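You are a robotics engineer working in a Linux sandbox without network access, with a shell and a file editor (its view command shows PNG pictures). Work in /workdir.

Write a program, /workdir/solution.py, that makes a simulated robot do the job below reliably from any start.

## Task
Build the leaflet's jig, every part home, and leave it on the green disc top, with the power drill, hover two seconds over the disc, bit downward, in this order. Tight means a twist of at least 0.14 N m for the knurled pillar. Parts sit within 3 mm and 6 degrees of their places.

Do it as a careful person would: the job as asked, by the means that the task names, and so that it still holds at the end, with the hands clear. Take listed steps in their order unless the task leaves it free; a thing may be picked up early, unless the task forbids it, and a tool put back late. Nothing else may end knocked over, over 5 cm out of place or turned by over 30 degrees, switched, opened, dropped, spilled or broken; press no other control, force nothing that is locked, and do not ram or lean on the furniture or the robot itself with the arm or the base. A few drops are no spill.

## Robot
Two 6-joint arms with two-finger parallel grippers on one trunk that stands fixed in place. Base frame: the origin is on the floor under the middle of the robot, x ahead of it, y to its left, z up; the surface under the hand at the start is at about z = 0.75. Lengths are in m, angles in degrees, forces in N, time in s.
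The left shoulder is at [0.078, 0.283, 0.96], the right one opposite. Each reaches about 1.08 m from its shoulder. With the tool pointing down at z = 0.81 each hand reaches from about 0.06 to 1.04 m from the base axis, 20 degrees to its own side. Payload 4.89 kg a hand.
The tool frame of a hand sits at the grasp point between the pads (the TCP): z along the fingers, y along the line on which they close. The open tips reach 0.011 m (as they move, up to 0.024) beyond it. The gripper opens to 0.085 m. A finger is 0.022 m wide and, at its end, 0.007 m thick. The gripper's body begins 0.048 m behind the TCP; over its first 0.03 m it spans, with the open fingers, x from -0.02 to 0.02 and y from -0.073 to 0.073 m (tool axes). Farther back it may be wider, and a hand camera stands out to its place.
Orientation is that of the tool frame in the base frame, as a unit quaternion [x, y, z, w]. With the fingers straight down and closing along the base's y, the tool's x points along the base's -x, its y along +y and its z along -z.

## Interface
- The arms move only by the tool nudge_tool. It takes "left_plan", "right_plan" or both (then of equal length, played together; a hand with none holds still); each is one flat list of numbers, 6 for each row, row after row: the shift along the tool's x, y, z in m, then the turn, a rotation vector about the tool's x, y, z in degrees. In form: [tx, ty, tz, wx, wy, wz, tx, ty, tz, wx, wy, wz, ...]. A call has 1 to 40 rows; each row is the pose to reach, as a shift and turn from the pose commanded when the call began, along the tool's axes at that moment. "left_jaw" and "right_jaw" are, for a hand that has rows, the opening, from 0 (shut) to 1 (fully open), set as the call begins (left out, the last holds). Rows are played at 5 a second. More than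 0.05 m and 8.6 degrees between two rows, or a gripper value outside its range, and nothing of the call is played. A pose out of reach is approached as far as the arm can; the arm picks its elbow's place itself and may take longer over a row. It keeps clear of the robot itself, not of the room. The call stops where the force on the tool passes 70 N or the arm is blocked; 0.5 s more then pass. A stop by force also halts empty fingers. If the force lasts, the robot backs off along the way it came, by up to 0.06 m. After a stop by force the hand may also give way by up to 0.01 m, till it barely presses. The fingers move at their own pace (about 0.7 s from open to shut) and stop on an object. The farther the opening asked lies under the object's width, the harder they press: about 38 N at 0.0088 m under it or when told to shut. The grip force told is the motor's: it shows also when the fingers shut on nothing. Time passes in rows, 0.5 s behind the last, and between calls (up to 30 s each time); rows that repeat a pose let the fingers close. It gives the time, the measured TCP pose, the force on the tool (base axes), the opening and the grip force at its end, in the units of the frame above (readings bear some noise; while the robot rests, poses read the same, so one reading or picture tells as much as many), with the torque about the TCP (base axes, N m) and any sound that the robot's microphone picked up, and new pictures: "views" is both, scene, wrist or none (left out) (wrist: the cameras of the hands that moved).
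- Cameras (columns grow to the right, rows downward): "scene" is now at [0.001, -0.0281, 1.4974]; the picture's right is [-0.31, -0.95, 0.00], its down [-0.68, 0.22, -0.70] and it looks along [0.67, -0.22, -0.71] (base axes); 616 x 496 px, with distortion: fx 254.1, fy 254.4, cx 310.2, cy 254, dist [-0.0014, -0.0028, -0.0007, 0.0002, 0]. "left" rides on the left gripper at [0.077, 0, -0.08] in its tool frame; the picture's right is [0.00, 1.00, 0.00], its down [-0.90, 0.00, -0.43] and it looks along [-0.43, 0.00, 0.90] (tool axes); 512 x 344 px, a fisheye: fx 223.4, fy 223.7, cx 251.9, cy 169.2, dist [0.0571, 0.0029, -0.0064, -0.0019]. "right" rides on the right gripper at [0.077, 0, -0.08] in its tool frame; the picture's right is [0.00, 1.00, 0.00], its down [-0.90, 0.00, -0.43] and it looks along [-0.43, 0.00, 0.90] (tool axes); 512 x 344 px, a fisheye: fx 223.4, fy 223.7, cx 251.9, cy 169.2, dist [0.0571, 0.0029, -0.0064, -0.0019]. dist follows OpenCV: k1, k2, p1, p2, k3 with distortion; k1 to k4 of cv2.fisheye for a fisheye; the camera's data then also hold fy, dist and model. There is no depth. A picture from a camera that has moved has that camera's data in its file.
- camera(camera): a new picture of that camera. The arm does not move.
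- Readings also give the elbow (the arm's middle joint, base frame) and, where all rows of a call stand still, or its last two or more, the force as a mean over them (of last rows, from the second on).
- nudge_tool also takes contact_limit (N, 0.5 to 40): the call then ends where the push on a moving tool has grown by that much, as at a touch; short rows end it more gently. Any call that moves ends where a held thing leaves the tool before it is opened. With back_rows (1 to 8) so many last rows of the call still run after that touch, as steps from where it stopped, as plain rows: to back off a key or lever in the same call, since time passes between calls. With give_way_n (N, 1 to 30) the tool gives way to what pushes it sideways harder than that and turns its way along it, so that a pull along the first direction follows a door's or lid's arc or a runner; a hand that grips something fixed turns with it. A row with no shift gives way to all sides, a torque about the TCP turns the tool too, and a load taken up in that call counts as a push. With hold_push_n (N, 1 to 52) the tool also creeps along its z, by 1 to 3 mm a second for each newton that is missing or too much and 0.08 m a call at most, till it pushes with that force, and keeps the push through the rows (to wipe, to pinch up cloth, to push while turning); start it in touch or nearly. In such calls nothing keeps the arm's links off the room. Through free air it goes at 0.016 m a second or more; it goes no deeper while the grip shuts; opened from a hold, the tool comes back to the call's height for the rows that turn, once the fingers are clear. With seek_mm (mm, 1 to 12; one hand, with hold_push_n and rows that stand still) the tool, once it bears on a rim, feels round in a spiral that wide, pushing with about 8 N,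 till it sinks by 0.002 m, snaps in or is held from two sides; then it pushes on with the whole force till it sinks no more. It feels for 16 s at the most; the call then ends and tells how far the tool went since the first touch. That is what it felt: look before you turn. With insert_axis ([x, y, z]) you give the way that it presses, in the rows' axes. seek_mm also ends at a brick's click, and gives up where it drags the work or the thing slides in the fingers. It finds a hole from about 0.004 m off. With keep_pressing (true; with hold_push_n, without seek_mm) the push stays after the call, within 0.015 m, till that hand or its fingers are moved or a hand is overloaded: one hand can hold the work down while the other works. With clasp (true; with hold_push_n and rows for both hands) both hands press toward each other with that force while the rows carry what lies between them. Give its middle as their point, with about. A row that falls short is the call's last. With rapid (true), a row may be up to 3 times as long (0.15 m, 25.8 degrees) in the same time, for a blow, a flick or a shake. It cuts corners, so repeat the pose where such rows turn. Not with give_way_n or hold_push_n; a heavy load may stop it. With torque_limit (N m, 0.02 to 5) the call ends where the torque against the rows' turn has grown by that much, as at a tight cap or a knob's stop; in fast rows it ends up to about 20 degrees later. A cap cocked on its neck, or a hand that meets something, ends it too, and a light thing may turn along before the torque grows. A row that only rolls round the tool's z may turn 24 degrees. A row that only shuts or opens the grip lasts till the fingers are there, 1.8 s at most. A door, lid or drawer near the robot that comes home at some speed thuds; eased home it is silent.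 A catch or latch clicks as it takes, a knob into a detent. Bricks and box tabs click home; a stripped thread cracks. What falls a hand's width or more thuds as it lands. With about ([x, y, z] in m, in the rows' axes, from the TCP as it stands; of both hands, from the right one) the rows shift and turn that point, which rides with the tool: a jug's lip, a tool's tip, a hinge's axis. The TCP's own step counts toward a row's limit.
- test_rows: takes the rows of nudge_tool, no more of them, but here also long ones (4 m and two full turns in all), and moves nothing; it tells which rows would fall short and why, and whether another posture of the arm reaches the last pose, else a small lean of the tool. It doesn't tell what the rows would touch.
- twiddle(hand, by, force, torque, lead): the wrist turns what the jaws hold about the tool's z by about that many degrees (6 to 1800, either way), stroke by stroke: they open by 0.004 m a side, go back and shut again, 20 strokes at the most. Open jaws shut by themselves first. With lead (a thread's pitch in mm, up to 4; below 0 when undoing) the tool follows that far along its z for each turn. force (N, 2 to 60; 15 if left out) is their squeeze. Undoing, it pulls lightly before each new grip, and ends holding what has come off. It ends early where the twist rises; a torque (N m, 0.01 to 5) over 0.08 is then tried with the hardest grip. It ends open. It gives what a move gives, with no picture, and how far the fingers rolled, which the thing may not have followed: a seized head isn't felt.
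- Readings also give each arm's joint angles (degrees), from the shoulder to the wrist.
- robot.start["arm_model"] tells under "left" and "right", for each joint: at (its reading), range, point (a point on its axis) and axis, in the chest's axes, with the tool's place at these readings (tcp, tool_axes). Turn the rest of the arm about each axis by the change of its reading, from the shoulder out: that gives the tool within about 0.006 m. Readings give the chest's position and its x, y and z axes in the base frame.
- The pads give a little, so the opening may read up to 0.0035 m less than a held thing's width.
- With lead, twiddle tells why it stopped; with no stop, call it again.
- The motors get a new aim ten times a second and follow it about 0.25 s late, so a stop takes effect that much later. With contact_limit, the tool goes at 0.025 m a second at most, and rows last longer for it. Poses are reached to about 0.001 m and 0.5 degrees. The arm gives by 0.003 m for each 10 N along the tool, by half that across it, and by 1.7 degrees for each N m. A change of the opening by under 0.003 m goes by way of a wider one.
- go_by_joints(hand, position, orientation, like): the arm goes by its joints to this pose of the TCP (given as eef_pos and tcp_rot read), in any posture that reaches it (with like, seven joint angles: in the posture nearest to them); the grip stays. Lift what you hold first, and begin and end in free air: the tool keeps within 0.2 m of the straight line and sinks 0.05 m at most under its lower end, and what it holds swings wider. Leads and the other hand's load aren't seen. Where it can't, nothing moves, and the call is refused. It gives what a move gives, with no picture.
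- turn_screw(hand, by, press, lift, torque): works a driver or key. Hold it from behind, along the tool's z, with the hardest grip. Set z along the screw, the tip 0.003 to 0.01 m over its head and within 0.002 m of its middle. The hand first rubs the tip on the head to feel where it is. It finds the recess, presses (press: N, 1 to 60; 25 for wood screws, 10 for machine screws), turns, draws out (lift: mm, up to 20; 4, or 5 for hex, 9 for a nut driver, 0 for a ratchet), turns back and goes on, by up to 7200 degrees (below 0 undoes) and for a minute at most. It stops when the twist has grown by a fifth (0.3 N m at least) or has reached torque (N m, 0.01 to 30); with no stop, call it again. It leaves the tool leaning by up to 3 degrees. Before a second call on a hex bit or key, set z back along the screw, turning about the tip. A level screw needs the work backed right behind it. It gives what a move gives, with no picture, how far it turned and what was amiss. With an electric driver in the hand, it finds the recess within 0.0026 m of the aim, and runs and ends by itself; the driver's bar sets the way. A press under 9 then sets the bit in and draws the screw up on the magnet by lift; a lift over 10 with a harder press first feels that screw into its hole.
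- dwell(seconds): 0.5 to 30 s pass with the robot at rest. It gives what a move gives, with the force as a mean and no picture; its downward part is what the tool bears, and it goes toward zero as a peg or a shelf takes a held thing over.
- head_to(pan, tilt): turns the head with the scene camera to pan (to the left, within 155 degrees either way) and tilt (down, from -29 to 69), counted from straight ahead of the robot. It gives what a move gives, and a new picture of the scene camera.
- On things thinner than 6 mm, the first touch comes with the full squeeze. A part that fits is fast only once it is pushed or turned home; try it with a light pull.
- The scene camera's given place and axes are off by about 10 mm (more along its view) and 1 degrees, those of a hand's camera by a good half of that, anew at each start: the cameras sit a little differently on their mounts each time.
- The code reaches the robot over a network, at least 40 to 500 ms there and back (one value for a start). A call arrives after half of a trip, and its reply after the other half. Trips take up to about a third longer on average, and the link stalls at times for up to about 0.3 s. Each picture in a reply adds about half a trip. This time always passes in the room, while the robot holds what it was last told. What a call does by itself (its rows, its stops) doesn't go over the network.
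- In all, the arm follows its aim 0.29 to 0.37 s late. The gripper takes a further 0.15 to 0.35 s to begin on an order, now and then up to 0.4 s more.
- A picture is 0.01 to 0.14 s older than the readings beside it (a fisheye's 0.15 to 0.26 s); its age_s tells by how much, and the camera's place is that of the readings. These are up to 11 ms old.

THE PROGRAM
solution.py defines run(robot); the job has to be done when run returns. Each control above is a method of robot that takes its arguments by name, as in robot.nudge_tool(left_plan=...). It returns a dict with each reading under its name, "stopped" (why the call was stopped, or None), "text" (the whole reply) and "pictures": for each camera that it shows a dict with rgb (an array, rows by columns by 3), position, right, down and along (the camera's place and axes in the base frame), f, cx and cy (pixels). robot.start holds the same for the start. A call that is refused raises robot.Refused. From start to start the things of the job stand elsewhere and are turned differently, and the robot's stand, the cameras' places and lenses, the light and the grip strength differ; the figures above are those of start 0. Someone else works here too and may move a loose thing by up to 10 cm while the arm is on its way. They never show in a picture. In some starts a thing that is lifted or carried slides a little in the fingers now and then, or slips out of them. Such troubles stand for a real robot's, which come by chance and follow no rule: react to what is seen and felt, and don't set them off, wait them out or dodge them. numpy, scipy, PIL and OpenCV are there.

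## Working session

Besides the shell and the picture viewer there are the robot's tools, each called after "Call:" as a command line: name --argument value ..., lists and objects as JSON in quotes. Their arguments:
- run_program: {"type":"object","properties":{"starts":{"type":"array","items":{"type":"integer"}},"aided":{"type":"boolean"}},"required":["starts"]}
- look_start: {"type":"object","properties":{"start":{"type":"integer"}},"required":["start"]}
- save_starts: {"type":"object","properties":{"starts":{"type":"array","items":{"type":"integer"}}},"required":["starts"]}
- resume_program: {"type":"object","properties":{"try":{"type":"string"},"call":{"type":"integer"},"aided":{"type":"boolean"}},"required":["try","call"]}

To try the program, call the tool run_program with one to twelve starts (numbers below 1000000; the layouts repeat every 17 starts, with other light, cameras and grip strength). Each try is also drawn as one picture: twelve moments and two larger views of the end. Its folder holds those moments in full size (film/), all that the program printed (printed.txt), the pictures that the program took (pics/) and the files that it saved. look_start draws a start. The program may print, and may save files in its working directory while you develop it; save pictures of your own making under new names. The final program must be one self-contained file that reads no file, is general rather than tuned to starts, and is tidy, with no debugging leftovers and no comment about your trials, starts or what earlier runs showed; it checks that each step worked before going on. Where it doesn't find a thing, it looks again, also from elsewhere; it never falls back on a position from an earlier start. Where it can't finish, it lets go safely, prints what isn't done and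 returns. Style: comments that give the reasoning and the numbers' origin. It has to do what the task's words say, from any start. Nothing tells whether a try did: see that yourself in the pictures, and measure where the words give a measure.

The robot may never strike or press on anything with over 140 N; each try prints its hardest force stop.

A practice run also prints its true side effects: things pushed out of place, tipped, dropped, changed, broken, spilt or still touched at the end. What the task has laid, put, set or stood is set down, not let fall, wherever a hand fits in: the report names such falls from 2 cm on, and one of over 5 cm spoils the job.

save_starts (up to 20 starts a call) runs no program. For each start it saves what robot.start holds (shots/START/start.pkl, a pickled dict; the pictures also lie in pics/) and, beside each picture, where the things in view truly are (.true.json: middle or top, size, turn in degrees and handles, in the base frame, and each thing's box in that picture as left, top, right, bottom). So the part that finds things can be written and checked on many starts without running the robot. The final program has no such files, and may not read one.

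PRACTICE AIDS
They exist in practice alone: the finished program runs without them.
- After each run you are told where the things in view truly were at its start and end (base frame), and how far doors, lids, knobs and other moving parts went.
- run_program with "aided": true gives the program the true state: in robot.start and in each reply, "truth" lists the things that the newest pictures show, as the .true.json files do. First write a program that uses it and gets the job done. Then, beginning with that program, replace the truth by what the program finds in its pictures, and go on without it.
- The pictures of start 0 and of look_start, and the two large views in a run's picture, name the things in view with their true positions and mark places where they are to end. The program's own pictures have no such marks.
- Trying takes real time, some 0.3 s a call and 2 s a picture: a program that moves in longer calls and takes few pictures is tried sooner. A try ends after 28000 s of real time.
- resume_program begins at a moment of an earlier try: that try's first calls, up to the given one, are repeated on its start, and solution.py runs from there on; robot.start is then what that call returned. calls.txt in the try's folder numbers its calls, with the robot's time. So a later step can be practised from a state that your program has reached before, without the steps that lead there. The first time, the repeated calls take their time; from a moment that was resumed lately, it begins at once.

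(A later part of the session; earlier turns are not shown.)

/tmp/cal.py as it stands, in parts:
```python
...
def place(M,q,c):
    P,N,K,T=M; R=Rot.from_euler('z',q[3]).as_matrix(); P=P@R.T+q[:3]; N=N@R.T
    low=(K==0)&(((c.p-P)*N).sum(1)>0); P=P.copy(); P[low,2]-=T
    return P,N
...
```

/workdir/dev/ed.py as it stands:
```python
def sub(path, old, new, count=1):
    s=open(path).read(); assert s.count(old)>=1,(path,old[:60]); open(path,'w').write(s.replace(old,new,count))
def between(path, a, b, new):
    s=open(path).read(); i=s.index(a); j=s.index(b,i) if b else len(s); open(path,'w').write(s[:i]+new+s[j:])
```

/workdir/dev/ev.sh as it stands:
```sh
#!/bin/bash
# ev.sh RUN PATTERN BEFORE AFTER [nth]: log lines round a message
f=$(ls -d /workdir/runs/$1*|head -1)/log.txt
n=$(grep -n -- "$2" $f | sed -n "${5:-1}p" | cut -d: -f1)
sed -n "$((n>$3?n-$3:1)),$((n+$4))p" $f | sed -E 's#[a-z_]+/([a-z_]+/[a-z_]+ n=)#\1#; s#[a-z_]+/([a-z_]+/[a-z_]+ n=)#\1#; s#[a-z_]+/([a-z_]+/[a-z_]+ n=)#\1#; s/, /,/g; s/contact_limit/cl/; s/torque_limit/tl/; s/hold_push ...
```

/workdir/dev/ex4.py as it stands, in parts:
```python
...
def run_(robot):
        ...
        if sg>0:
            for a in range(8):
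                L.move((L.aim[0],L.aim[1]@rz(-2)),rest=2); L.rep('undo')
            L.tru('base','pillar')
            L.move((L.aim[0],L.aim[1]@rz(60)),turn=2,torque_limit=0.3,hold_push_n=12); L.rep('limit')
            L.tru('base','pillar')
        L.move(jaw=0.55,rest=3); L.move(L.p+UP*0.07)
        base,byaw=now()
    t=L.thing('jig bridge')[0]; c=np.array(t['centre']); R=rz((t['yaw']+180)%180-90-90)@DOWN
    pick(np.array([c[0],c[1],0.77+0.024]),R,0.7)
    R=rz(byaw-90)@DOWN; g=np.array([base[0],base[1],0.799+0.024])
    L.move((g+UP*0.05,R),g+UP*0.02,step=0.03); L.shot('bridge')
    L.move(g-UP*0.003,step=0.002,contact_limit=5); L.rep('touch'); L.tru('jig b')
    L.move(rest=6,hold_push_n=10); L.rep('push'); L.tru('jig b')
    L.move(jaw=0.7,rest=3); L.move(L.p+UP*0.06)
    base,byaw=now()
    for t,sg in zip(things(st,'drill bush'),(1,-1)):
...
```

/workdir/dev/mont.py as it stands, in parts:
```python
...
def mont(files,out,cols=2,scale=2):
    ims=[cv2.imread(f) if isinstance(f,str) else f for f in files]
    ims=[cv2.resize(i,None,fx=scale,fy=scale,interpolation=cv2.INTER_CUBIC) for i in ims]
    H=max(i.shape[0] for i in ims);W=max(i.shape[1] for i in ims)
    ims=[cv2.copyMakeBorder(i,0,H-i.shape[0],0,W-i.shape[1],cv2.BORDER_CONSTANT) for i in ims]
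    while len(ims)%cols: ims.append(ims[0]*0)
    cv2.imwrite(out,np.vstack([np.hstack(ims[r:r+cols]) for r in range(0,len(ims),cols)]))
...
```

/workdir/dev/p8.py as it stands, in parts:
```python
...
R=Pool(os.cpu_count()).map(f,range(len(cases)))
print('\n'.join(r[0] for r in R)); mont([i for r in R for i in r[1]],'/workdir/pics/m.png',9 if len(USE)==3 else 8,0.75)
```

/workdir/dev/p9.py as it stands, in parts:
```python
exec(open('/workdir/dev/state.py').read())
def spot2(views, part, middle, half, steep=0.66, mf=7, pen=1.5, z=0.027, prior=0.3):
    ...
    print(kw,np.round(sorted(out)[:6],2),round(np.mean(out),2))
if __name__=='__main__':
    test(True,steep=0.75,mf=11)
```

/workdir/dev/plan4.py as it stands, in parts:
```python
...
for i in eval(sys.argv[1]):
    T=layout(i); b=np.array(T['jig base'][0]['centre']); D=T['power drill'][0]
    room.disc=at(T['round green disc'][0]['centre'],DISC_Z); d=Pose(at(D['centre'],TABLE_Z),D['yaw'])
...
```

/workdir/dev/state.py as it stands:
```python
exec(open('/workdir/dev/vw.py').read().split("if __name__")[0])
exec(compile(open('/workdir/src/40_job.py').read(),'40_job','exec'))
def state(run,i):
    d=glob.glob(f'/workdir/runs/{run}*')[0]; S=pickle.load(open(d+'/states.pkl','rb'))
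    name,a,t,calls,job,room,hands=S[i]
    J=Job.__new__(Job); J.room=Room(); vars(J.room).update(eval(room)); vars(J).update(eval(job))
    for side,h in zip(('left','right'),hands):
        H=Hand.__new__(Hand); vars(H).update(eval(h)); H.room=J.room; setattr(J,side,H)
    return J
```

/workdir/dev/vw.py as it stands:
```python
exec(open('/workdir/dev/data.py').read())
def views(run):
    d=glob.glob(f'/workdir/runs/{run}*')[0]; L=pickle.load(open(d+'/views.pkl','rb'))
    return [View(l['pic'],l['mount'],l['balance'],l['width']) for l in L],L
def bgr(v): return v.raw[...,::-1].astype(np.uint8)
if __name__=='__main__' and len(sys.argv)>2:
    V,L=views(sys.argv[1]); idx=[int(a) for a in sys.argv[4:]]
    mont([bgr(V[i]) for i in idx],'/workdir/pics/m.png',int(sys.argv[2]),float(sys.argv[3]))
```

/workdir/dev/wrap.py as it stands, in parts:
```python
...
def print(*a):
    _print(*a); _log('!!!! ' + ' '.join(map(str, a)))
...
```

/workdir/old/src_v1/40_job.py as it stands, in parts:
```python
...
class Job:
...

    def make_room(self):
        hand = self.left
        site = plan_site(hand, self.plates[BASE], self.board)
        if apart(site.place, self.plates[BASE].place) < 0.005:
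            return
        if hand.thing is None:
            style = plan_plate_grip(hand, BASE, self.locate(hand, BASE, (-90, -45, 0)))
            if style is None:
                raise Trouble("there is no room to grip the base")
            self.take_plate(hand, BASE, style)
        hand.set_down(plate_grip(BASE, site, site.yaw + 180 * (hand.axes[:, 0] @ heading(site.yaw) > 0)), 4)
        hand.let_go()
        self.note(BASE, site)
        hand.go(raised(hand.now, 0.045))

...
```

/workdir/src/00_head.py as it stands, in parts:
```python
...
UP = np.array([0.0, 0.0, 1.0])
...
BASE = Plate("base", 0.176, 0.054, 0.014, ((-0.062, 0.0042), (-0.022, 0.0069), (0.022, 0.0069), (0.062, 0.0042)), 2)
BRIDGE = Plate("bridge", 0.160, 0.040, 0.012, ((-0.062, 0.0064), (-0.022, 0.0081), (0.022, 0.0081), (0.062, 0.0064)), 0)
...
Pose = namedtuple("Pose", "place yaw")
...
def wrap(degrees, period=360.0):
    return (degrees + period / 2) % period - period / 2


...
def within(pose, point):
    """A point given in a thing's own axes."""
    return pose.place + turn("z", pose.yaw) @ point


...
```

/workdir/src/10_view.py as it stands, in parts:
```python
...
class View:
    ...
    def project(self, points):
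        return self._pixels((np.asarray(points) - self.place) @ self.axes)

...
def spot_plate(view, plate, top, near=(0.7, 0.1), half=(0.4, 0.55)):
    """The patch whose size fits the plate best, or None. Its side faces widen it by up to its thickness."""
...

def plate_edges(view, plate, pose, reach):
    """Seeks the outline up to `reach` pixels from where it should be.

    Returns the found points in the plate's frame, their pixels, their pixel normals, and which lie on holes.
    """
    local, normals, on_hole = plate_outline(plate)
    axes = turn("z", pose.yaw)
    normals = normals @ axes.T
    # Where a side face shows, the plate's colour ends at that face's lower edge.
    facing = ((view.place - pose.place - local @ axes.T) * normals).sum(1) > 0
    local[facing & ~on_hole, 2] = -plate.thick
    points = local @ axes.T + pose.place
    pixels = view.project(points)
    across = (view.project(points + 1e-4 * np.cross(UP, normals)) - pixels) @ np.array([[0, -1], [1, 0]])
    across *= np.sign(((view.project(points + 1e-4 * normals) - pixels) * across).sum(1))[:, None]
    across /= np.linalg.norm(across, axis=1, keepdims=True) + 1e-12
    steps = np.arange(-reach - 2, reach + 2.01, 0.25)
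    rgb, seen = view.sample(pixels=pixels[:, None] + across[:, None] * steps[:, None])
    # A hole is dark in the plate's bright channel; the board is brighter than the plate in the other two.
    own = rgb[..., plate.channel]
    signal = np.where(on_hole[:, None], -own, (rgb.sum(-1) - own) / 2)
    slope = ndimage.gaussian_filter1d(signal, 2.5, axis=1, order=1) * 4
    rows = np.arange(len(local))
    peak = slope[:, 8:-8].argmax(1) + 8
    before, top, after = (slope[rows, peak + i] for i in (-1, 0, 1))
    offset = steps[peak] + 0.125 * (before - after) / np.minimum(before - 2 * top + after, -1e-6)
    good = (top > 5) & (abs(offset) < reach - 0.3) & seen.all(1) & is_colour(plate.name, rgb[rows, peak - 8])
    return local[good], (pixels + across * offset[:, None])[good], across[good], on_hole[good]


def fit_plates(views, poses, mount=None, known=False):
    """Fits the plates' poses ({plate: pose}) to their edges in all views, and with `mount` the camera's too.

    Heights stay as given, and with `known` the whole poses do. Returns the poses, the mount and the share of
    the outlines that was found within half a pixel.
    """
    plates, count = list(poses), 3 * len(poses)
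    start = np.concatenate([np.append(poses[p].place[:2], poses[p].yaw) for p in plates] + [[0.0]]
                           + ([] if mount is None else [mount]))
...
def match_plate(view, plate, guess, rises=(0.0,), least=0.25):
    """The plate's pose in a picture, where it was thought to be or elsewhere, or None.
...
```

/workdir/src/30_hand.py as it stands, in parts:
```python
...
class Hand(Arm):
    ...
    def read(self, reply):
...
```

```bash
cd /workdir; grep -E "TRUE (knurled|drill bush)|fit_part|!!!!|====|height_over|score|match_plate|left the tool" runs/017_start0/log.txt | sed -E 's/^ +//; s/, /,/g; s/ l .*p=/ p=/; s/F=.*w=/w=/' | cut -c1-125 | head -120
```

```text
==== survey () t=0.0
TRUE knurled pillar [0.555,0.355,0.78] yaw 0.0 tilt 0
TRUE drill bush [0.521,0.032,0.762] yaw 64.0 tilt 0
TRUE knurled pillar [0.463,0.342,0.771] yaw 148.0 tilt 0
TRUE drill bush [0.448,0.207,0.762] yaw -125.0 tilt 0
==== fit_pillar (0,) t=44.3
match_plate [0.7143,0.2595,0.784] -90.0 [0.7,0.34,0.38,0.7,0.22,0.04]
match_plate [0.7141,0.2591,0.784] -90.1 [0.76,0.36,0.39,0.76]
fit_part [0.5543,0.3542,0.7788] tilt 0 az 0 [0.52,0.33] 
score approach_part 0.31
98.8 p=[0.7644,0.3201,0.8706] yaw=0.2 lean=0.3 w=0.0 g=30.3 ['stopped in row 6 (left hand): the held thing left the tool; the
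!!!! fit pillar: the pillar 1 slipped out of the fingers
TRUE knurled pillar [0.667,0.326,0.785] yaw 24.0 tilt 53
fit_part [0.4628,0.3411,0.7667] tilt 0 az 0 [0.31,0.42] 
score approach_part 0.35
TRUE knurled pillar [0.766,0.319,0.856] yaw 148.0 tilt 1
match_plate [0.7156,0.3196,0.784] -90.0 [0.77,0.42,0.38,0.77,0.06,0.14]
TRUE knurled pillar [0.716,0.381,0.857] yaw 178.0 tilt 1
match_plate [0.716,0.3195,0.784] -90.0 [0.62,0.27,0.29,0.62]
TRUE knurled pillar [0.667,0.327,0.785] yaw 24.0 tilt 52
TRUE knurled pillar [0.715,0.381,0.794] yaw -175.0 tilt 0
match_plate [0.7116,0.3189,0.784] -92.6 [0.71,0.34,0.34,0.71,0.07,0.03]
score height_over_seat 0.24
height_over_seat 1.0 
==== fit_pillar (3,) t=210.1
fit_part [0.665,0.3269,0.7835] tilt 46 az -48 [0.29,0.32] 
!!!! fit pillar: there is no room to take the fallen pillar 2
fit_part [0.6645,0.3272,0.783] tilt 52 az -40 [0.29,0.31] 
score approach_part 0.28
!!!! fit pillar: the pillar 1 slipped out of the fingers
TRUE knurled pillar [0.587,0.241,0.783] yaw 140.0 tilt 116
fit_part [0.5873,0.2426,0.7854] tilt 118 az -113 [0.21,0.17] 
score approach_part 0.18
TRUE knurled pillar [0.555,0.257,0.782] yaw 151.0 tilt 90
fit_part [0.5552,0.2585,0.7835] tilt 87 az -120 [0.34,0.35] 
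score approach_part 0.28
TRUE knurled pillar [0.556,0.26,0.791] yaw -176.0 tilt 0
TRUE knurled pillar [0.715,0.381,0.794] yaw -175.0 tilt 0
fit_part [0.5553,0.2588,0.7888] tilt 0 az 0 [0.6,0.37] 
score approach_part 0.35
!!!! fit pillar: the pillar 1 slipped out of the fingers
TRUE knurled pillar [0.568,0.287,0.783] yaw 161.0 tilt 116
fit_part [0.568,0.2854,0.7803] tilt 113 az -48 [0.15,0.24] 
score approach_part 0.22
TRUE knurled pillar [0.55,0.251,0.783] yaw 150.0 tilt 90
fit_part [0.5479,0.2476,0.7828] tilt 93 az 61 [0.32,0.39] 
score approach_part 0.29
TRUE knurled pillar [0.557,0.26,0.791] yaw -131.0 tilt 0
TRUE knurled pillar [0.715,0.381,0.794] yaw -175.0 tilt 0
fit_part [0.5561,0.2598,0.7887] tilt 0 az 0 [0.58,0.35] 
score approach_part 0.40
TRUE knurled pillar [0.758,0.32,0.856] yaw -131.0 tilt 1
match_plate [0.7117,0.319,0.784] -92.6 [0.66,0.38,0.36,0.66,0.06,0.06]
TRUE knurled pillar [0.709,0.257,0.855] yaw -101.0 tilt 1
match_plate [0.7116,0.3192,0.784] -92.5 [0.41,0.17,0.13,0.42]
TRUE knurled pillar [0.709,0.257,0.794] yaw -93.0 tilt 0
TRUE knurled pillar [0.718,0.381,0.794] yaw -176.0 tilt 0
match_plate [0.7129,0.3187,0.784] -94.0 [0.67,0.38,0.38,0.68,0.12,0.17]
score height_over_seat 0.28
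height_over_seat 0.5 
==== fit_bridge () t=518.2
match_plate [0.6315,0.2593,0.782] -89.9 [0.69,0.31,0.3,0.69,0.19,0.07]
match_plate [0.6315,0.2594,0.782] -90.0 [0.52,0.31,0.29,0.51]
match_plate [0.7125,0.3182,0.784] -94.0 [0.44,0.27,0.24,0.44,0.22,0.06]
==== fit_bush (1,) t=546.3
fit_part [0.4469,0.2068,0.7683] tilt 0 az 0 [0.6,0.58] 
score approach_part 0.51
TRUE drill bush [0.71,0.269,0.872] yaw 141.0 tilt 0
match_plate [0.712,0.3187,0.811] -94.2 [0.33,0.17,0.17,0.23,0.26,0.06]
TRUE drill bush [0.714,0.338,0.872] yaw 141.0 tilt 0
match_plate [0.7141,0.3628,0.811] -91.7 [0.12,0.07,0.13]
!!!! fit bush: the bridge is no longer where it was
574.6 p=[0.5285,0.2275,0.8575] yaw=-29.5 lean=0.2 w=0.0001 g=26.7 ['stopped in row 15 (left hand): the held thing left the to
!!!! drawing back: the bush 1 slipped out of the fingers
TRUE drill bush [0.521,0.032,0.762] yaw 64.0 tilt 0
TRUE drill bush [0.623,0.248,0.782] yaw -171.0 tilt 0
fit_part [0.6223,0.2472,0.7888] tilt 0 az 0 [0.68,0.53] 
score approach_part 0.52
TRUE drill bush [0.709,0.271,0.872] yaw 95.0 tilt 1
match_plate [0.7121,0.3187,0.811] -94.5 [0.32,0.13,0.12,0.26,0.31,0.07]
TRUE drill bush [0.714,0.34,0.873] yaw 95.0 tilt 1
match_plate [0.7116,0.3188,0.811] -94.1 [0.26,0.1,0.13]
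TRUE drill bush [0.521,0.032,0.762] yaw 64.0 tilt 0
TRUE drill bush [0.715,0.34,0.81] yaw 95.0 tilt 0
match_plate [0.7119,0.318,0.811] -94.0 [0.34,0.11,0.23,0.37,0.08,0.03]
score height_over_seat 0.42
height_over_seat -0.5 
==== fit_bush (2,) t=623.4
fit_part [0.5204,0.0314,0.7694] tilt 0 az 0 [0.61,0.63] 
score approach_part 0.57
TRUE drill bush [0.708,0.271,0.869] yaw -28.0 tilt 0
match_plate [0.7131,0.3179,0.811] -94.0 [0.29,0.11,0.19,0.26,0.21,0.1]
TRUE drill bush [0.711,0.296,0.871] yaw -28.0 tilt 0
match_plate [0.7131,0.317,0.811] -93.8 [0.31,0.11,0.19,0.19]
TRUE drill bush [0.712,0.296,0.81] yaw -27.0 tilt 0
TRUE drill bush [0.715,0.34,0.81] yaw 95.0 tilt 0
match_plate [0.7128,0.3177,0.811] -93.9 [0.36,0.16,0.2,0.36,0.09,0.08]
score height_over_seat 0.40
height_over_seat -2.0 
==== jig_to_disc () t=664.2
match_plate [0.7132,0.3176,0.811] -93.7 [0.28,0.22,0.18,0.25,0.2,0.06]
match_plate [0.7127,0.3165,0.811] -94.2 [0.21,0.11,0.16,0.17]
TRUE knurled pillar [0.647,0.249,0.794] yaw 42.0 tilt 0
TRUE drill bush [0.617,0.223,0.81] yaw 107.0 tilt 0
TRUE knurled pillar [0.553,0.168,0.794] yaw -41.0 tilt 0
TRUE drill bush [0.584,0.194,0.81] yaw -131.0 tilt 0
match_plate [0.6124,0.213,0.791] 41.1 [0.29,0.17,0.19,0.29,0.36,0.22]
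match_plate [0.5919,0.2098,0.791] 41.1 [0.02,0.06,0.02,0.19]
!!!! jig to disc: the bridge is no longer where it was
TRUE drill bush [0.584,0.195,0.81] yaw -131.0 tilt 0
match_plate [0.6064,0.2193,0.791] 41.0 [0.12,0.03,0.03,0.29,0.21,0.15]
match_plate [0.6052,0.2194,0.791] 41.1 [0.19,0.12,0.18,0.19]
!!!! jig to disc: the fingers met something on the way to the base
match_plate [0.607,0.2179,0.791] 40.9 [0.31,0.21,0.17,0.31,0.23,0.09]
match_plate [0.5951,0.2107,0.791] 41.0 [0.16,0.12,0.17,0.19]
!!!! jig to disc: the bridge is no longer where it was
match_plate [0.607,0.2185,0.791] 40.9 [0.29,0.23,0.19,0.29,0.21,0.21]
match_plate [0.5971,0.2127,0.791] 41.1 [0.16,0.11,0.17,0.22]
!!!! jig to disc: the bridge is no longer where it was
match_plate [0.6068,0.2182,0.791] 40.8 [0.32,0.21,0.18,0.32,0.22,0.09]
```

```bash
cd /workdir; export OMP_NUM_THREADS=1; cat > dev/p10.py <<'E'
exec(open('/workdir/dev/state.py').read())
def true_pose(l,name,plate):
    t=[t for t in l['truth'] if t['name']==name]
    return t and Pose(np.array(t[0]['centre'])+UP*plate.thick/2,t[0]['yaw'])
def jig_views(runs):
    out=[]
    for r in runs:
        V,L=views(r)
        for i,(v,l) in enumerate(zip(V,L)):
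            p=true_pose(l,'jig bridge',BRIDGE)
            if p and p.place[2]>0.805 and ('locate/' in l['who'] or 'confirm' in l['who']) and 'fit_bridge' not in l['who'] and 'drill' not in l['who']: out.append((r,i,v,l,p))
    return out
if __name__=='__main__':
    J=jig_views(['017_start0','017_start1','017_start4','017_start5'])
    print(len(J)); ims=[]
    for k in eval(sys.argv[1]):
        r,i,v,l,p=J[k]; P,_,sh=fit_plates([v],{BRIDGE:p}); im=cv2.resize(bgr(v),None,fx=2,fy=2,interpolation=cv2.INTER_CUBIC)
        loc,px,ac,oh=plate_edges(v,BRIDGE,P[BRIDGE],3)
        for q in px: cv2.circle(im,tuple((q*2+0.5).round().astype(int).tolist()),1,(0,255,0),-1)
        c=(v.project(p.place)*2).astype(int); im=cv2.copyMakeBorder(im,300,300,300,300,0)[c[1]+300-170:c[1]+300+170,c[0]+300-250:c[0]+300+250]
        cv2.putText(im,f"{r[4:]} {i} {sh:.2f}",(5,15),0,0.5,(255,255,255),1); ims.append(im)
    mont(ims,'/workdir/pics/m.png',3,1)
E
python3 dev/p10.py "(0,1,4,10,28,38)"
```

```text
91
```

View /workdir/pics/m.png

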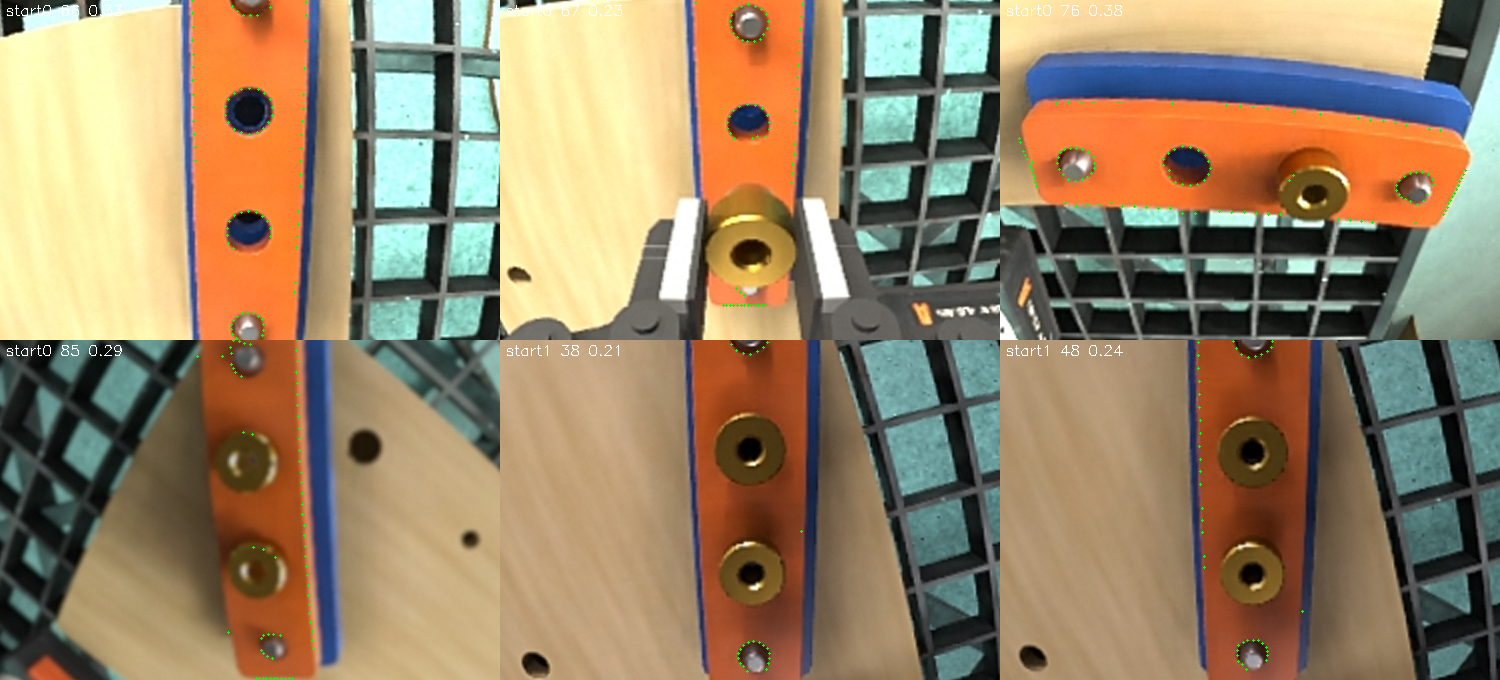

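```bash
cd /workdir; export OMP_NUM_THREADS=1; cat > dev/p11.py <<'E'
exec(open('/workdir/dev/p10.py').read().split("if __name__=='__main__':\n    J=")[0])
src=open('/workdir/src/10_view.py').read(); src=src[src.index('def plate_edges'):src.index('def fit_plates')]
runs=['017_start0','017_start1','017_start4','017_start5','013_start6','013_start7','013_start3']
J=jig_views(runs); F=[]
for r in runs:
    V,L=views(r)
    for i,(v,l) in enumerate(zip(V,L)):
        p=true_pose(l,'jig base',BASE)
        if p and ('locate/' in l['who'] or 'confirm' in l['who']) and ('pillar' in l['who'] or 'make_room' in l['who']): F.append((r,i,v,l,p))
def stats(S,plate):
    R=[]
    for r,i,v,l,p in S:
        P,_,sh=fit_plates([v],{plate:Pose(p.place+(0.001,-0.001,0),p.yaw+0.5)}); e=P[plate].place-p.place
        bad=max([fit_plates([v],{plate:Pose(within(p,(s,0,0)),p.yaw)})[2] for s in (.042,-.042)])
        lo=spot_plate(v,plate,p.place[2]-.02,p.place,(.25,.25)); lo=fit_plates([v],{plate:lo})[2] if lo else 0
        R.append((runs.index(r)*2+(l['side']=='right'),'confirm' in l['who'],sh,sh-bad,sh-lo,e[0]*1e3,e[1]*1e3,wrap(P[plate].yaw-p.yaw,180)))
    R=np.array(R,float)
    for g in set(R[:,0]): m=R[:,0]==g; R[m,5:7]-=np.median(R[m,5:7],0)
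    q=lambda c:np.round(np.percentile(c,[0,10,50]),2)
    print(plate.name,'locate',q(R[R[:,1]==0,2]),'confirm',q(R[R[:,1]==1,2]),'-slid',q(R[:,3]),'-low',q(R[:,4]),'rms',np.round(np.sqrt((R[:,5:]**2).mean(0)),2),'max',np.round(abs(R[:,5:]).max(0),1))
for k,tol in eval(sys.argv[1]):
    exec(src.replace("(rgb.sum(-1) - own) / 2)",f"(rgb.sum(-1) - own) / 2 - {k} * own)").replace("top > 5",f"top > {tol}"))
    print(k,tol); stats(J[::2],BRIDGE); stats(F,BASE)
E
(python3 dev/p11.py "((0,5),(0.6,5))" >/tmp/o1 & python3 dev/p11.py "((1,5),(0.8,3))" >/tmp/o2; wait); cat /tmp/o1 /tmp/o2
```

```text
0 5
bridge locate [0.13 0.18 0.29] confirm [0.11 0.17 0.23] -slid [-0.04  0.03  0.12] -low [-0.29 -0.05  0.06] rms [0.77 0.59 0.33] max [3.7 2.6 1.1]
base locate [0.45 0.62 0.77] confirm [0.31 0.39 0.65] -slid [0.18 0.23 0.36] -low [0.24 0.31 0.61] rms [0.36 0.28 0.22] max [1.  0.6 0.8]
0.6 5
bridge locate [0.23 0.42 0.53] confirm [0.36 0.37 0.48] -slid [-0.11  0.15  0.23] -low [0.02 0.16 0.36] rms [0.51 0.4  0.33] max [2.4 1.2 1.5]
base locate [0.54 0.65 0.81] confirm [0.39 0.45 0.71] -slid [0.23 0.27 0.42] -low [0.22 0.3  0.63] rms [0.36 0.29 0.22] max [0.9 0.7 0.8]
1 5
bridge locate [0.18 0.49 0.58] confirm [0.42 0.44 0.5 ] -slid [-0.15  0.13  0.24] -low [-0.04  0.16  0.37] rms [0.45 0.49 0.44] max [1.9 1.8 2.8]
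base locate [0.56 0.67 0.83] confirm [0.32 0.39 0.76] -slid [0.14 0.28 0.44] -low [0.06 0.23 0.68] rms [0.43 0.29 0.27] max [1.3 0.8 0.9]
0.8 3
bridge locate [0.15 0.51 0.57] confirm [0.42 0.44 0.5 ] -slid [-0.18  0.13  0.24] -low [-0.07  0.15  0.38] rms [0.48 0.38 0.68] max [2.  1.4 4.1]
base locate [0.55 0.65 0.84] confirm [0.39 0.44 0.73] -slid [0.2  0.26 0.44] -low [0.16 0.25 0.68] rms [0.37 0.29 0.23] max [0.9 0.8 0.9]
```

```bash
cd /workdir; export OMP_NUM_THREADS=1; python3 - <<'E'
exec(open('/workdir/dev/ed.py').read())
p='src/10_view.py'
between(p,"    # A hole is dark in","    slope = nd",'''    # A hole is dark in the plate's bright channel. At the outline the plate's colour ends, whatever lies behind.
    own = rgb[..., plate.channel]
    signal = np.where(on_hole[:, None], -own, (rgb.sum(-1) - own) / 2 - 0.8 * own)
''')
sub(p,"top > 5","top > 4")
E
cat > /tmp/a.py <<'E'
exec(open('/workdir/dev/p10.py').read().split("if __name__=='__main__':\n    J=")[0])
J=jig_views(['017_start0','017_start1','017_start4','017_start5','013_start6','013_start7','013_start3'])
for k,(r,i,v,l,p) in enumerate(J):
    q=match_plate(v,BRIDGE,Pose(p.place+(0.001,-0.001,0),p.yaw+0.5),(0,-.02,.02),0)
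    P,_,sh=fit_plates([v],{BRIDGE:q}); e=(q.place-p.place)*1e3
    if sh<0.42 or abs(e).max()>2.2 or abs(q.yaw-p.yaw)>1.2: print(k,r,i,l['side'],l['who'][-25:],round(sh,2),e.round(1),round(q.yaw-p.yaw,1),round(np.linalg.norm(v.place-p.place),2),p.place[2].round(3))
E
python3 /tmp/a.py
```

```text
1 017_start0 67 left fit_bush/confirm 0.38 [-1.2 -1.1  0. ] -0.1 0.19 0.81
10 017_start0 85 right take_plate/locate/look_at 0.33 [-0.9  3.3  0. ] 0.4 0.19 0.81
11 017_start0 86 right e_base/take_plate/confirm 0.41 [-0.6  2.1  0. ] -0.0 0.12 0.81
13 017_start0 88 right e_base/take_plate/confirm 0.38 [-0.6  2.5  0. ] 0.2 0.12 0.81
15 017_start0 90 right e_base/take_plate/confirm 0.39 [-0.7  2.5  0. ] -0.1 0.12 0.81
17 017_start0 92 right e_base/take_plate/confirm 0.27 [ -2.9  -2.8 -20. ] 0.4 0.12 0.81
19 017_start0 94 right e_base/take_plate/confirm 0.29 [ -0.8  -1.  -20. ] 0.3 0.12 0.81
21 017_start0 96 right e_base/take_plate/confirm 0.36 [-0.3  2.3  0. ] -0.0 0.12 0.81
43 017_start1 53 left e_base/take_plate/confirm 0.39 [0.2 0.4 0. ] 0.3 0.13 0.81
44 017_start1 54 right take_plate/locate/look_at 0.57 [ 2.9 -2.1  0. ] 0.5 0.18 0.81
45 017_start1 55 right e_base/take_plate/confirm 0.44 [ 2.4 -3.4  0. ] 0.4 0.14 0.81
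46 017_start1 56 right ig_to_disc/locate/look_at 0.64 [ 2.3 -2.2  0. ] -0.4 0.18 1.038
91 013_start6 25 left fit_bush/locate/look_at 0.75 [-0.4 -2.3  0. ] -0.0 0.18 0.81
93 013_start6 29 left fit_bush/locate/look_at 0.69 [ 0.3 -2.7  0. ] 0.2 0.18 0.81
94 013_start6 30 left fit_bush/locate/look_at 0.76 [ 1.7 -2.5  0. ] 0.4 0.31 0.81
95 013_start6 31 left fit_bush/enter/confirm 0.56 [ 0.3 -2.3  0. ] 0.2 0.19 0.81
96 013_start6 32 left locate_jig/locate/look_at 0.64 [-0.5 -2.8  0. ] 0.1 0.18 0.81
101 013_start6 37 right ke_jig/take_plate/confirm 0.14 [ 0.6 -0.2  0. ] -0.6 0.13 0.81
102 013_start6 38 right locate_jig/locate/look_at 0.54 [-2.3 -0.9  0. ] -0.1 0.17 1.038
109 013_start7 39 left ke_jig/take_plate/confirm 0.38 [-1.5 -0.4  0. ] -0.3 0.14 0.81
110 013_start7 40 right locate_jig/locate/look_at 0.55 [-2.3  2.9  0. ] -0.0 0.17 0.81
111 013_start7 41 right ke_jig/take_plate/confirm 0.36 [-8.1  0.   0. ] 0.0 0.13 0.81
112 013_start7 42 right locate_jig/locate/look_at 0.54 [-0.4  4.3  0. ] -0.1 0.17 1.038
119 013_start3 35 right locate_jig/locate/look_at 0.51 [1.1 2.6 0. ] 0.6 0.19 0.81
120 013_start3 36 right locate_jig/locate/look_at 0.48 [0.7 2.3 0. ] 0.6 0.19 0.81
121 013_start3 37 right locate_jig/locate/look_at 0.49 [0.8 2.4 0. ] 0.6 0.19 0.81
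```

```bash
cd /workdir; W=175 dev/ev.sh 017_start1 "==== hover" 0 42 | grep -v "^view\|battery"; python3 - <<'E'
import re
L=open('/workdir/runs/017_start5/log.txt').read().split('\n'); i=[k for k,l in enumerate(L) if '==== fit_bush (2' in l][0]
print('\n'.join(l.strip()[:130] for l in L[i:] if re.search('TRUE drill bush|fit_part|!!!!|spot_parts',l))[:1500])
E
```

```text
==== hover_drill () t=467.4
471.1 r travel/go n=11  p=[0.4197,-0.5175,1.2033] yaw=-0.3 lean=0.3 F=[0.3,0.7,0.3] T=[0.01,-0.01,-0.03] w=0.0768 g=0.1 
475.2 l travel/go n=17  p=[0.8708,0.0284,1.0749] yaw=18.1 lean=19.7 F=[-0.3,-0.1,1.5] T=[-0.02,0.0,0.0] w=0.0768 g=0.1 
TRUE jig board [0.743,0.262,0.76] yaw -90.0 tilt 0
spot_drill None 
spot_drill None 
477.5 l travel/go n=7  p=[0.8775,0.1118,1.0725] yaw=-26.1 lean=19.7 F=[-0.1,0.1,0.8] T=[0.01,0.01,0.0] w=0.0768 g=0.0 
spot_drill [0.9793,0.0634,0.75] 175.5 
479.1 l travel/go n=4 0.085 p=[0.9403,0.0655,1.0336] yaw=-4.7 lean=24.6 F=[1.0,-0.8,-0.7] T=[0.02,0.01,-0.02] w=0.0849 g=0.0 
TRUE leaflet [1.262,0.257,0.883] yaw -90.0 tilt 0
shows_mark True 
480.5 l take_drill/go n=3  p=[0.9479,0.0648,0.9959] yaw=-4.7 lean=24.7 F=[0.7,0.2,-0.4] T=[0.0,0.02,0.03] w=0.0849 g=0.0 
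483.9 l feel/go n=14 {'cl': 6} p=[0.9555,0.0648,0.9588] yaw=-4.7 lean=24.7 F=[-0.5,1.2,0.2] T=[0.02,0.0,0.0] w=0.0849 g=0.0 
485.8 l grasp/rest n=3 0.0 p=[0.9555,0.0643,0.9593] yaw=-4.6 lean=24.6 F=[-0.5,-1.3,0.2] T=[-0.02,0.0,0.01] w=0.0592 g=21.5 
488.9 l take_drill/go n=8  p=[0.9558,0.0671,0.9953] yaw=-4.6 lean=24.4 F=[-0.1,0.3,-18.1] T=[0.07,0.32,-0.04] w=0.0592 g=21.6 
490.2 l take_drill/rest n=3  p=[0.9558,0.067,0.9953] yaw=-4.6 lean=24.4 F=[-0.1,-0.0,-17.2] T=[0.05,0.3,0.0] w=0.0592 g=21.5 
495.4 l carry_drill/go n=22  p=[0.6925,0.3181,0.9991] yaw=-48.9 lean=24.6 F=[-0.6,-0.8,-16.6] T=[0.18,0.21,0.01] w=0.0592 g=21.3 
496.5 l set_down/go n=2  p=[0.6936,0.3185,0.9962] yaw=-48.8 lean=24.8 F=[0.1,0.7,-16.1] T=[0.23,0.13,-0.02] w=0.0592 g=20.8 
498.3 l feel/go n=11 {'cl': 16} p=[0.692,0.3186,0.9908] yaw=-49.0 lean=25.4 F=[-0.2,-0.2,-14.5] T=[0.21,-0.05,-0.03] w=0.0592 g=21.8 ["row 6: touch
501.0 l let_go/rest n=3 0.085 p=[0.6921,0.3187,0.9895] yaw=-48.9 lean=24.7 F=[0.1,-0.3,-1.7] T=[0.01,0.0,0.01] w=0.0848 g=0.1 
502.7 l carry_drill/go n=5  p=[0.6867,0.3294,1.0653] yaw=-49.0 lean=24.1 F=[0.7,-0.6,-0.5] T=[0.0,0.01,0.03] w=0.0848 g=0.1 
504.2 l travel/go n=4  p=[0.6079,0.352,1.0941] yaw=-26.9 lean=19.4 F=[0.6,0.5,0.2] T=[0.01,0.03,-0.01] w=0.0848 g=0.2 
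TRUE power drill [0.733,0.266,0.908] yaw 131.0 tilt 180
spot_drill None 
spot_drill None 
506.4 l travel/go n=7  p=[0.6722,0.4072,1.0929] yaw=-70.8 lean=19.6 F=[-0.2,-0.3,0.0] T=[0.02,0.0,-0.01] w=0.0848 g=0.1 
spot_drill None 
spot_drill [0.7342,0.2664,0.77] 129.9 
509.4 l travel/go n=11  p=[0.4205,0.5147,1.2023] yaw=0.1 lean=0.7 F=[-0.9,-0.4,0.6] T=[0.0,0.0,0.01] w=0.0848 g=0.0 
!!!! hover drill: the right hand has no room to take the drill
512.2 l travel/go n=8  p=[0.6339,0.3201,1.0927] yaw=-28.1 lean=19.3 F=[-0.1,-0.1,-0.4] T=[-0.01,0.02,0.0] w=0.0848 g=0.1 
spot_drill None 
spot_drill None 
514.5 l travel/go n=7  p=[0.7013,0.3738,1.0929] yaw=-72.0 lean=19.5 F=[0.0,1.2,0.1] T=[0.01,-0.03,0.02] w=0.0848 g=0.1 
spot_drill None 
fit_part [0.6356, 0.1815, 0.7691] tilt 0 az 0 [0.61, 0.56]
TRUE drill bush [0.857, 0.209, 0.87] yaw 108.0 tilt 0
TRUE drill bush [0.875, 0.236, 0.998] yaw 148.0 tilt 0
TRUE drill bush [0.86, 0.204, 0.849] yaw 108.0 tilt 0
TRUE drill bush [0.863, 0.277, 0.81] yaw 64.0 tilt 0
TRUE drill bush [0.856, 0.243, 1.057] yaw 78.0 tilt 0
TRUE drill bush [0.855, 0.205, 0.85] yaw 107.0 tilt 0
TRUE drill bush [0.86, 0.23, 0.849] yaw 107.0 tilt 0
TRUE drill bush [0.863, 0.277, 0.81] yaw 64.0 tilt 0
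!!!! fit bush: the bridge is no longer where it was
TRUE drill bush [0.636, 0.182, 0.762] yaw -158.0 tilt 0
spot_parts [[0.942, 0.144], [0.94, 0.104], [0.655, 0.296], [0.945, 0.017]]
spot_parts [[0.892, 0.275], [0.636, 0.182], [0.885, 0.309]]
fit_part [0.8727, 0.2606, 0.7874] tilt 46 az 176 [0.0, 0.42]
!!!! fit bush: there is no room to take the fallen bush 1
spot_parts [[0.945, 0.017], [0.94, 0.144], [0.655, 0.294], [0.942, 0.182]]
spot_parts [[0.892, 0.275], [0.636, 0.182], [0.885, 0.309]]
fit_part [0.8729, 0.2604, 0.7871] tilt 52 az 164 [0.0, 0.44]
!!!! fit bush: there is no room to take the fallen bush 1
spot_parts [[0.943, 0.182], [0.655, 0.294], [0.942, 0.144], [0.939, 0.243]]
spot_parts [[0.892, 0.275], [0.636, 0.182], [0.885, 0.309]]
fit_part [0.8725, 0.2608, 0.7866] tilt 46 az 176 [0.0, 0.44]
!!!! fit bush: there is no room to take the fallen bush 1
spot_parts [[0.945, 0.017], [0.655, 0.296], [0.612, 0.267], [0.735, 0.356]]
spot_parts [[0.892, 0.276], [0.636, 0.182], [0.885, 0.308]]
fit_
```

```bash
cd /workdir; for r in 013_start6 014_start7 017_start1; do echo $r; grep -E "carry_drill/(lift_drill|take_drill)/rest|carry_drill/go|carry_drill/set_down/feel|carry_drill/take_drill/grasp/rest|TRUE power" runs/$r/log.txt | sed -E 's/^ +//; s/, /,/g; s#[a-z_]+/[a-z_/]*/([a-z_]+/[a-z]+ n)#\1#; s/\[.stopped.*/STOP/; s/\{.*\}//' | cut -c1-150 | head -17; done
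```

```text
013_start6
TRUE power drill [0.806,0.046,0.888] yaw 164.0 tilt 180
414.9 l grasp/rest n=3 0.0 p=[0.7892,0.0497,0.9569] yaw=-17.5 lean=0.3 F=[0.5,2.1,1.3] T=[-0.08,0.03,-0.02] w=0.0593 g=38.1 
418.4 l lift_drill/rest n=3  p=[0.7891,0.0476,0.9925] yaw=-17.0 lean=0.4 F=[-0.1,0.1,-17.0] T=[-0.05,-0.09,0.01] w=0.0593 g=37.5 
422.9 l fetch_drill/carry_drill/go n=19  p=[0.5943,0.3145,0.9929] yaw=-44.3 lean=0.4 F=[0.9,-0.4,-17.9] T=[-0.06,-0.06,0.02] w=0.0593 g=37.9 
426.0 l feel/go n=9  p=[0.5951,0.3139,0.978] yaw=-44.2 lean=0.1 F=[0.0,-0.8,-15.7] T=[-0.06,-0.04,0.03] w=0.0593 g=37.6 STOP
429.5 l fetch_drill/carry_drill/go n=5  p=[0.5937,0.3137,1.0583] yaw=-44.2 lean=0.4 F=[0.0,-0.1,-0.5] T=[0.0,-0.02,0.04] w=0.0851 g=0.0 
TRUE power drill [0.61,0.302,0.908] yaw 137.0 tilt 180
TRUE power drill [0.748,-0.448,1.269] yaw 113.0 tilt 96
TRUE power drill [0.61,0.301,0.908] yaw 136.0 tilt 180
506.9 l grasp/rest n=3 0.0 p=[0.5974,0.3125,0.9767] yaw=-44.2 lean=0.3 F=[2.2,0.6,-0.0] T=[0.04,0.02,0.0] w=0.0591 g=37.7 
509.7 l lift_drill/rest n=3  p=[0.5964,0.311,0.993] yaw=-44.2 lean=0.1 F=[-0.1,0.1,-16.8] T=[-0.03,-0.07,0.0] w=0.0591 g=37.6 
515.0 l return_drill/carry_drill/go n=19  p=[0.788,0.0474,0.9933] yaw=-17.7 lean=0.3 F=[-0.5,0.1,-16.5] T=[-0.06,-0.05,-0.01] w=0.0591 g=37.4 
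518.2 l feel/go n=9  p=[0.7882,0.0473,0.9598] yaw=-18.2 lean=0.3 F=[0.9,-0.8,-14.3] T=[-0.13,-0.11,0.05] w=0.0591 g=37.3 STOP
522.6 l return_drill/carry_drill/go n=5  p=[0.7879,0.0475,1.0389] yaw=-18.2 lean=0.2 F=[0.3,0.4,0.1] T=[0.02,0.02,-0.01] w=0.0852 g=0.0 
014_start7
TRUE power drill [0.983,0.006,0.888] yaw -151.0 tilt 180
469.0 r grasp/rest n=3 0.0 p=[0.962,-0.0046,0.9614] yaw=29.3 lean=30.2 F=[0.4,-2.4,1.2] T=[0.04,0.02,0.08] w=0.0592 g=34.0 
473.3 r lift_drill/rest n=3  p=[0.9626,-0.0007,0.9963] yaw=29.3 lean=29.7 F=[-0.1,-0.0,-17.0] T=[-0.07,0.16,-0.04] w=0.0592 g=33.9 
475.2 r fetch_drill/carry_drill/go n=6  p=[0.8836,0.0536,0.9961] yaw=48.3 lean=30.0 F=[0.2,-0.1,-17.1] T=[-0.12,0.12,-0.02] w=0.0592 g=33.6 
TRUE power drill [0.905,0.077,0.926] yaw -132.0 tilt 172
477.4 r fetch_drill/carry_drill/go n=6  p=[0.8127,0.1096,0.9991] yaw=66.5 lean=30.1 F=[1.4,-0.5,-16.8] T=[-0.26,0.0,0.0] w=0.0592 g=33.7 
TRUE power drill [0.826,0.138,0.928] yaw -113.0 tilt 172
479.5 r fetch_drill/carry_drill/go n=6  p=[0.7359,0.1669,1.0015] yaw=86.0 lean=30.3 F=[4.2,0.6,-4.7] T=[-0.2,-0.54,0.08] w=0.0589 g=32.4 
TRUE power drill [0.745,0.19,0.926] yaw -94.0 tilt 173
481.3 r fetch_drill/carry_drill/go n=4  p=[0.6904,0.2035,0.9989] yaw=-263.2 lean=30.3 F=[2.9,0.3,1.8] T=[-0.06,-0.17,0.04] w=0.0589 g=32.9 
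TRUE power drill [0.696,0.222,0.922] yaw -83.0 tilt 171
017_start1
TRUE power drill [0.978,0.063,0.888] yaw 176.0 tilt 180
485.8 l grasp/rest n=3 0.0 p=[0.9555,0.0643,0.9593] yaw=-4.6 lean=24.6 F=[-0.5,-1.3,0.2] T=[-0.02,0.0,0.01] w=0.0592 g=21.5 
490.2 l take_drill/rest n=3  p=[0.9558,0.067,0.9953] yaw=-4.6 lean=24.4 F=[-0.1,-0.0,-17.2] T=[0.05,0.3,0.0] w=0.0592 g=21.5 
495.4 l hover_drill/carry_drill/go n=22  p=[0.6925,0.3181,0.9991] yaw=-48.9 lean=24.6 F=[-0.6,-0.8,-16.6] T=[0.18,0.21,0.01] w=0.0592 g=21.3 
498.3 l feel/go n=11  p=[0.692,0.3186,0.9908] yaw=-49.0 lean=25.4 F=[-0.2,-0.2,-14.5] T=[0.21,-0.05,-0.03] w=0.0592 g=21.8 STOP
502.7 l hover_drill/carry_drill/go n=5  p=[0.6867,0.3294,1.0653] yaw=-49.0 lean=24.1 F=[0.7,-0.6,-0.5] T=[0.0,0.01,0.03] w=0.0848 g=0.1 
TRUE power drill [0.733,0.266,0.908] yaw 131.0 tilt 180
523.8 l grasp/rest n=3 0.0 p=[0.7206,0.2831,0.9745] yaw=-49.3 lean=0.9 F=[-2.5,-1.0,1.5] T=[0.07,0.0,0.02] w=0.0587 g=21.7 
526.8 l take_drill/rest n=3  p=[0.7222,0.2831,0.9923] yaw=-49.3 lean=1.2 F=[-0.1,-0.1,-17.1] T=[0.15,0.15,0.0] w=0.0587 g=21.4 
528.3 l hover_drill/carry_drill/go n=4  p=[0.695,0.3162,0.9927] yaw=-48.8 lean=0.8 F=[0.7,0.2,-17.2] T=[0.17,0.09,-0.02] w=0.0587 g=21.8 
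531.2 l feel/go n=11  p=[0.6926,0.3165,0.9834] yaw=-48.8 lean=0.6 F=[0.1,-1.7,-13.4] T=[0.13,0.06,-0.02] w=0.0587 g=21.7 STOP
534.8 l hover_drill/carry_drill/go n=5  p=[0.694,0.3166,1.0631] yaw=-48.8 lean=0.7 F=[-0.2,-0.4,0.0] T=[-0.01,0.01,0.01] w=0.0852 g=0.0 
TRUE power drill [0.732,0.27,0.908] yaw 131.0 tilt 180
556.0 l grasp/rest n=3 0.0 p=[0.7206,0.2863,0.9745] yaw=-49.4 lean=0.2 F=[-2.2,-0.8,0.3] T=[0.0,0.03,0.0] w=0.0588 g=21.5 
559.2 l take_drill/rest n=3  p=[0.7215,0.287,0.9929] yaw=-49.4 lean=0.3 F=[0.1,-0.1,-17.0] T=[0.17,0.14,0.01] w=0.0588 g=22.3 
560.6 l hover_drill/carry_drill/go n=4  p=[0.6935,0.3164,0.9932] yaw=-49.0 lean=0.5 F=[0.2,0.4,-16.9] T=[0.17,0.08,0.0] w=0.0588 g=21.7 
563.7 l feel/go n=11  p=[0.6946,0.316,0.9833] yaw=-49.0 lean=0.4 F=[0.3,-0.2,-15.4] T=[0.13,-0.02,-0.02] w=0.0588 g=22.2 STOP
```

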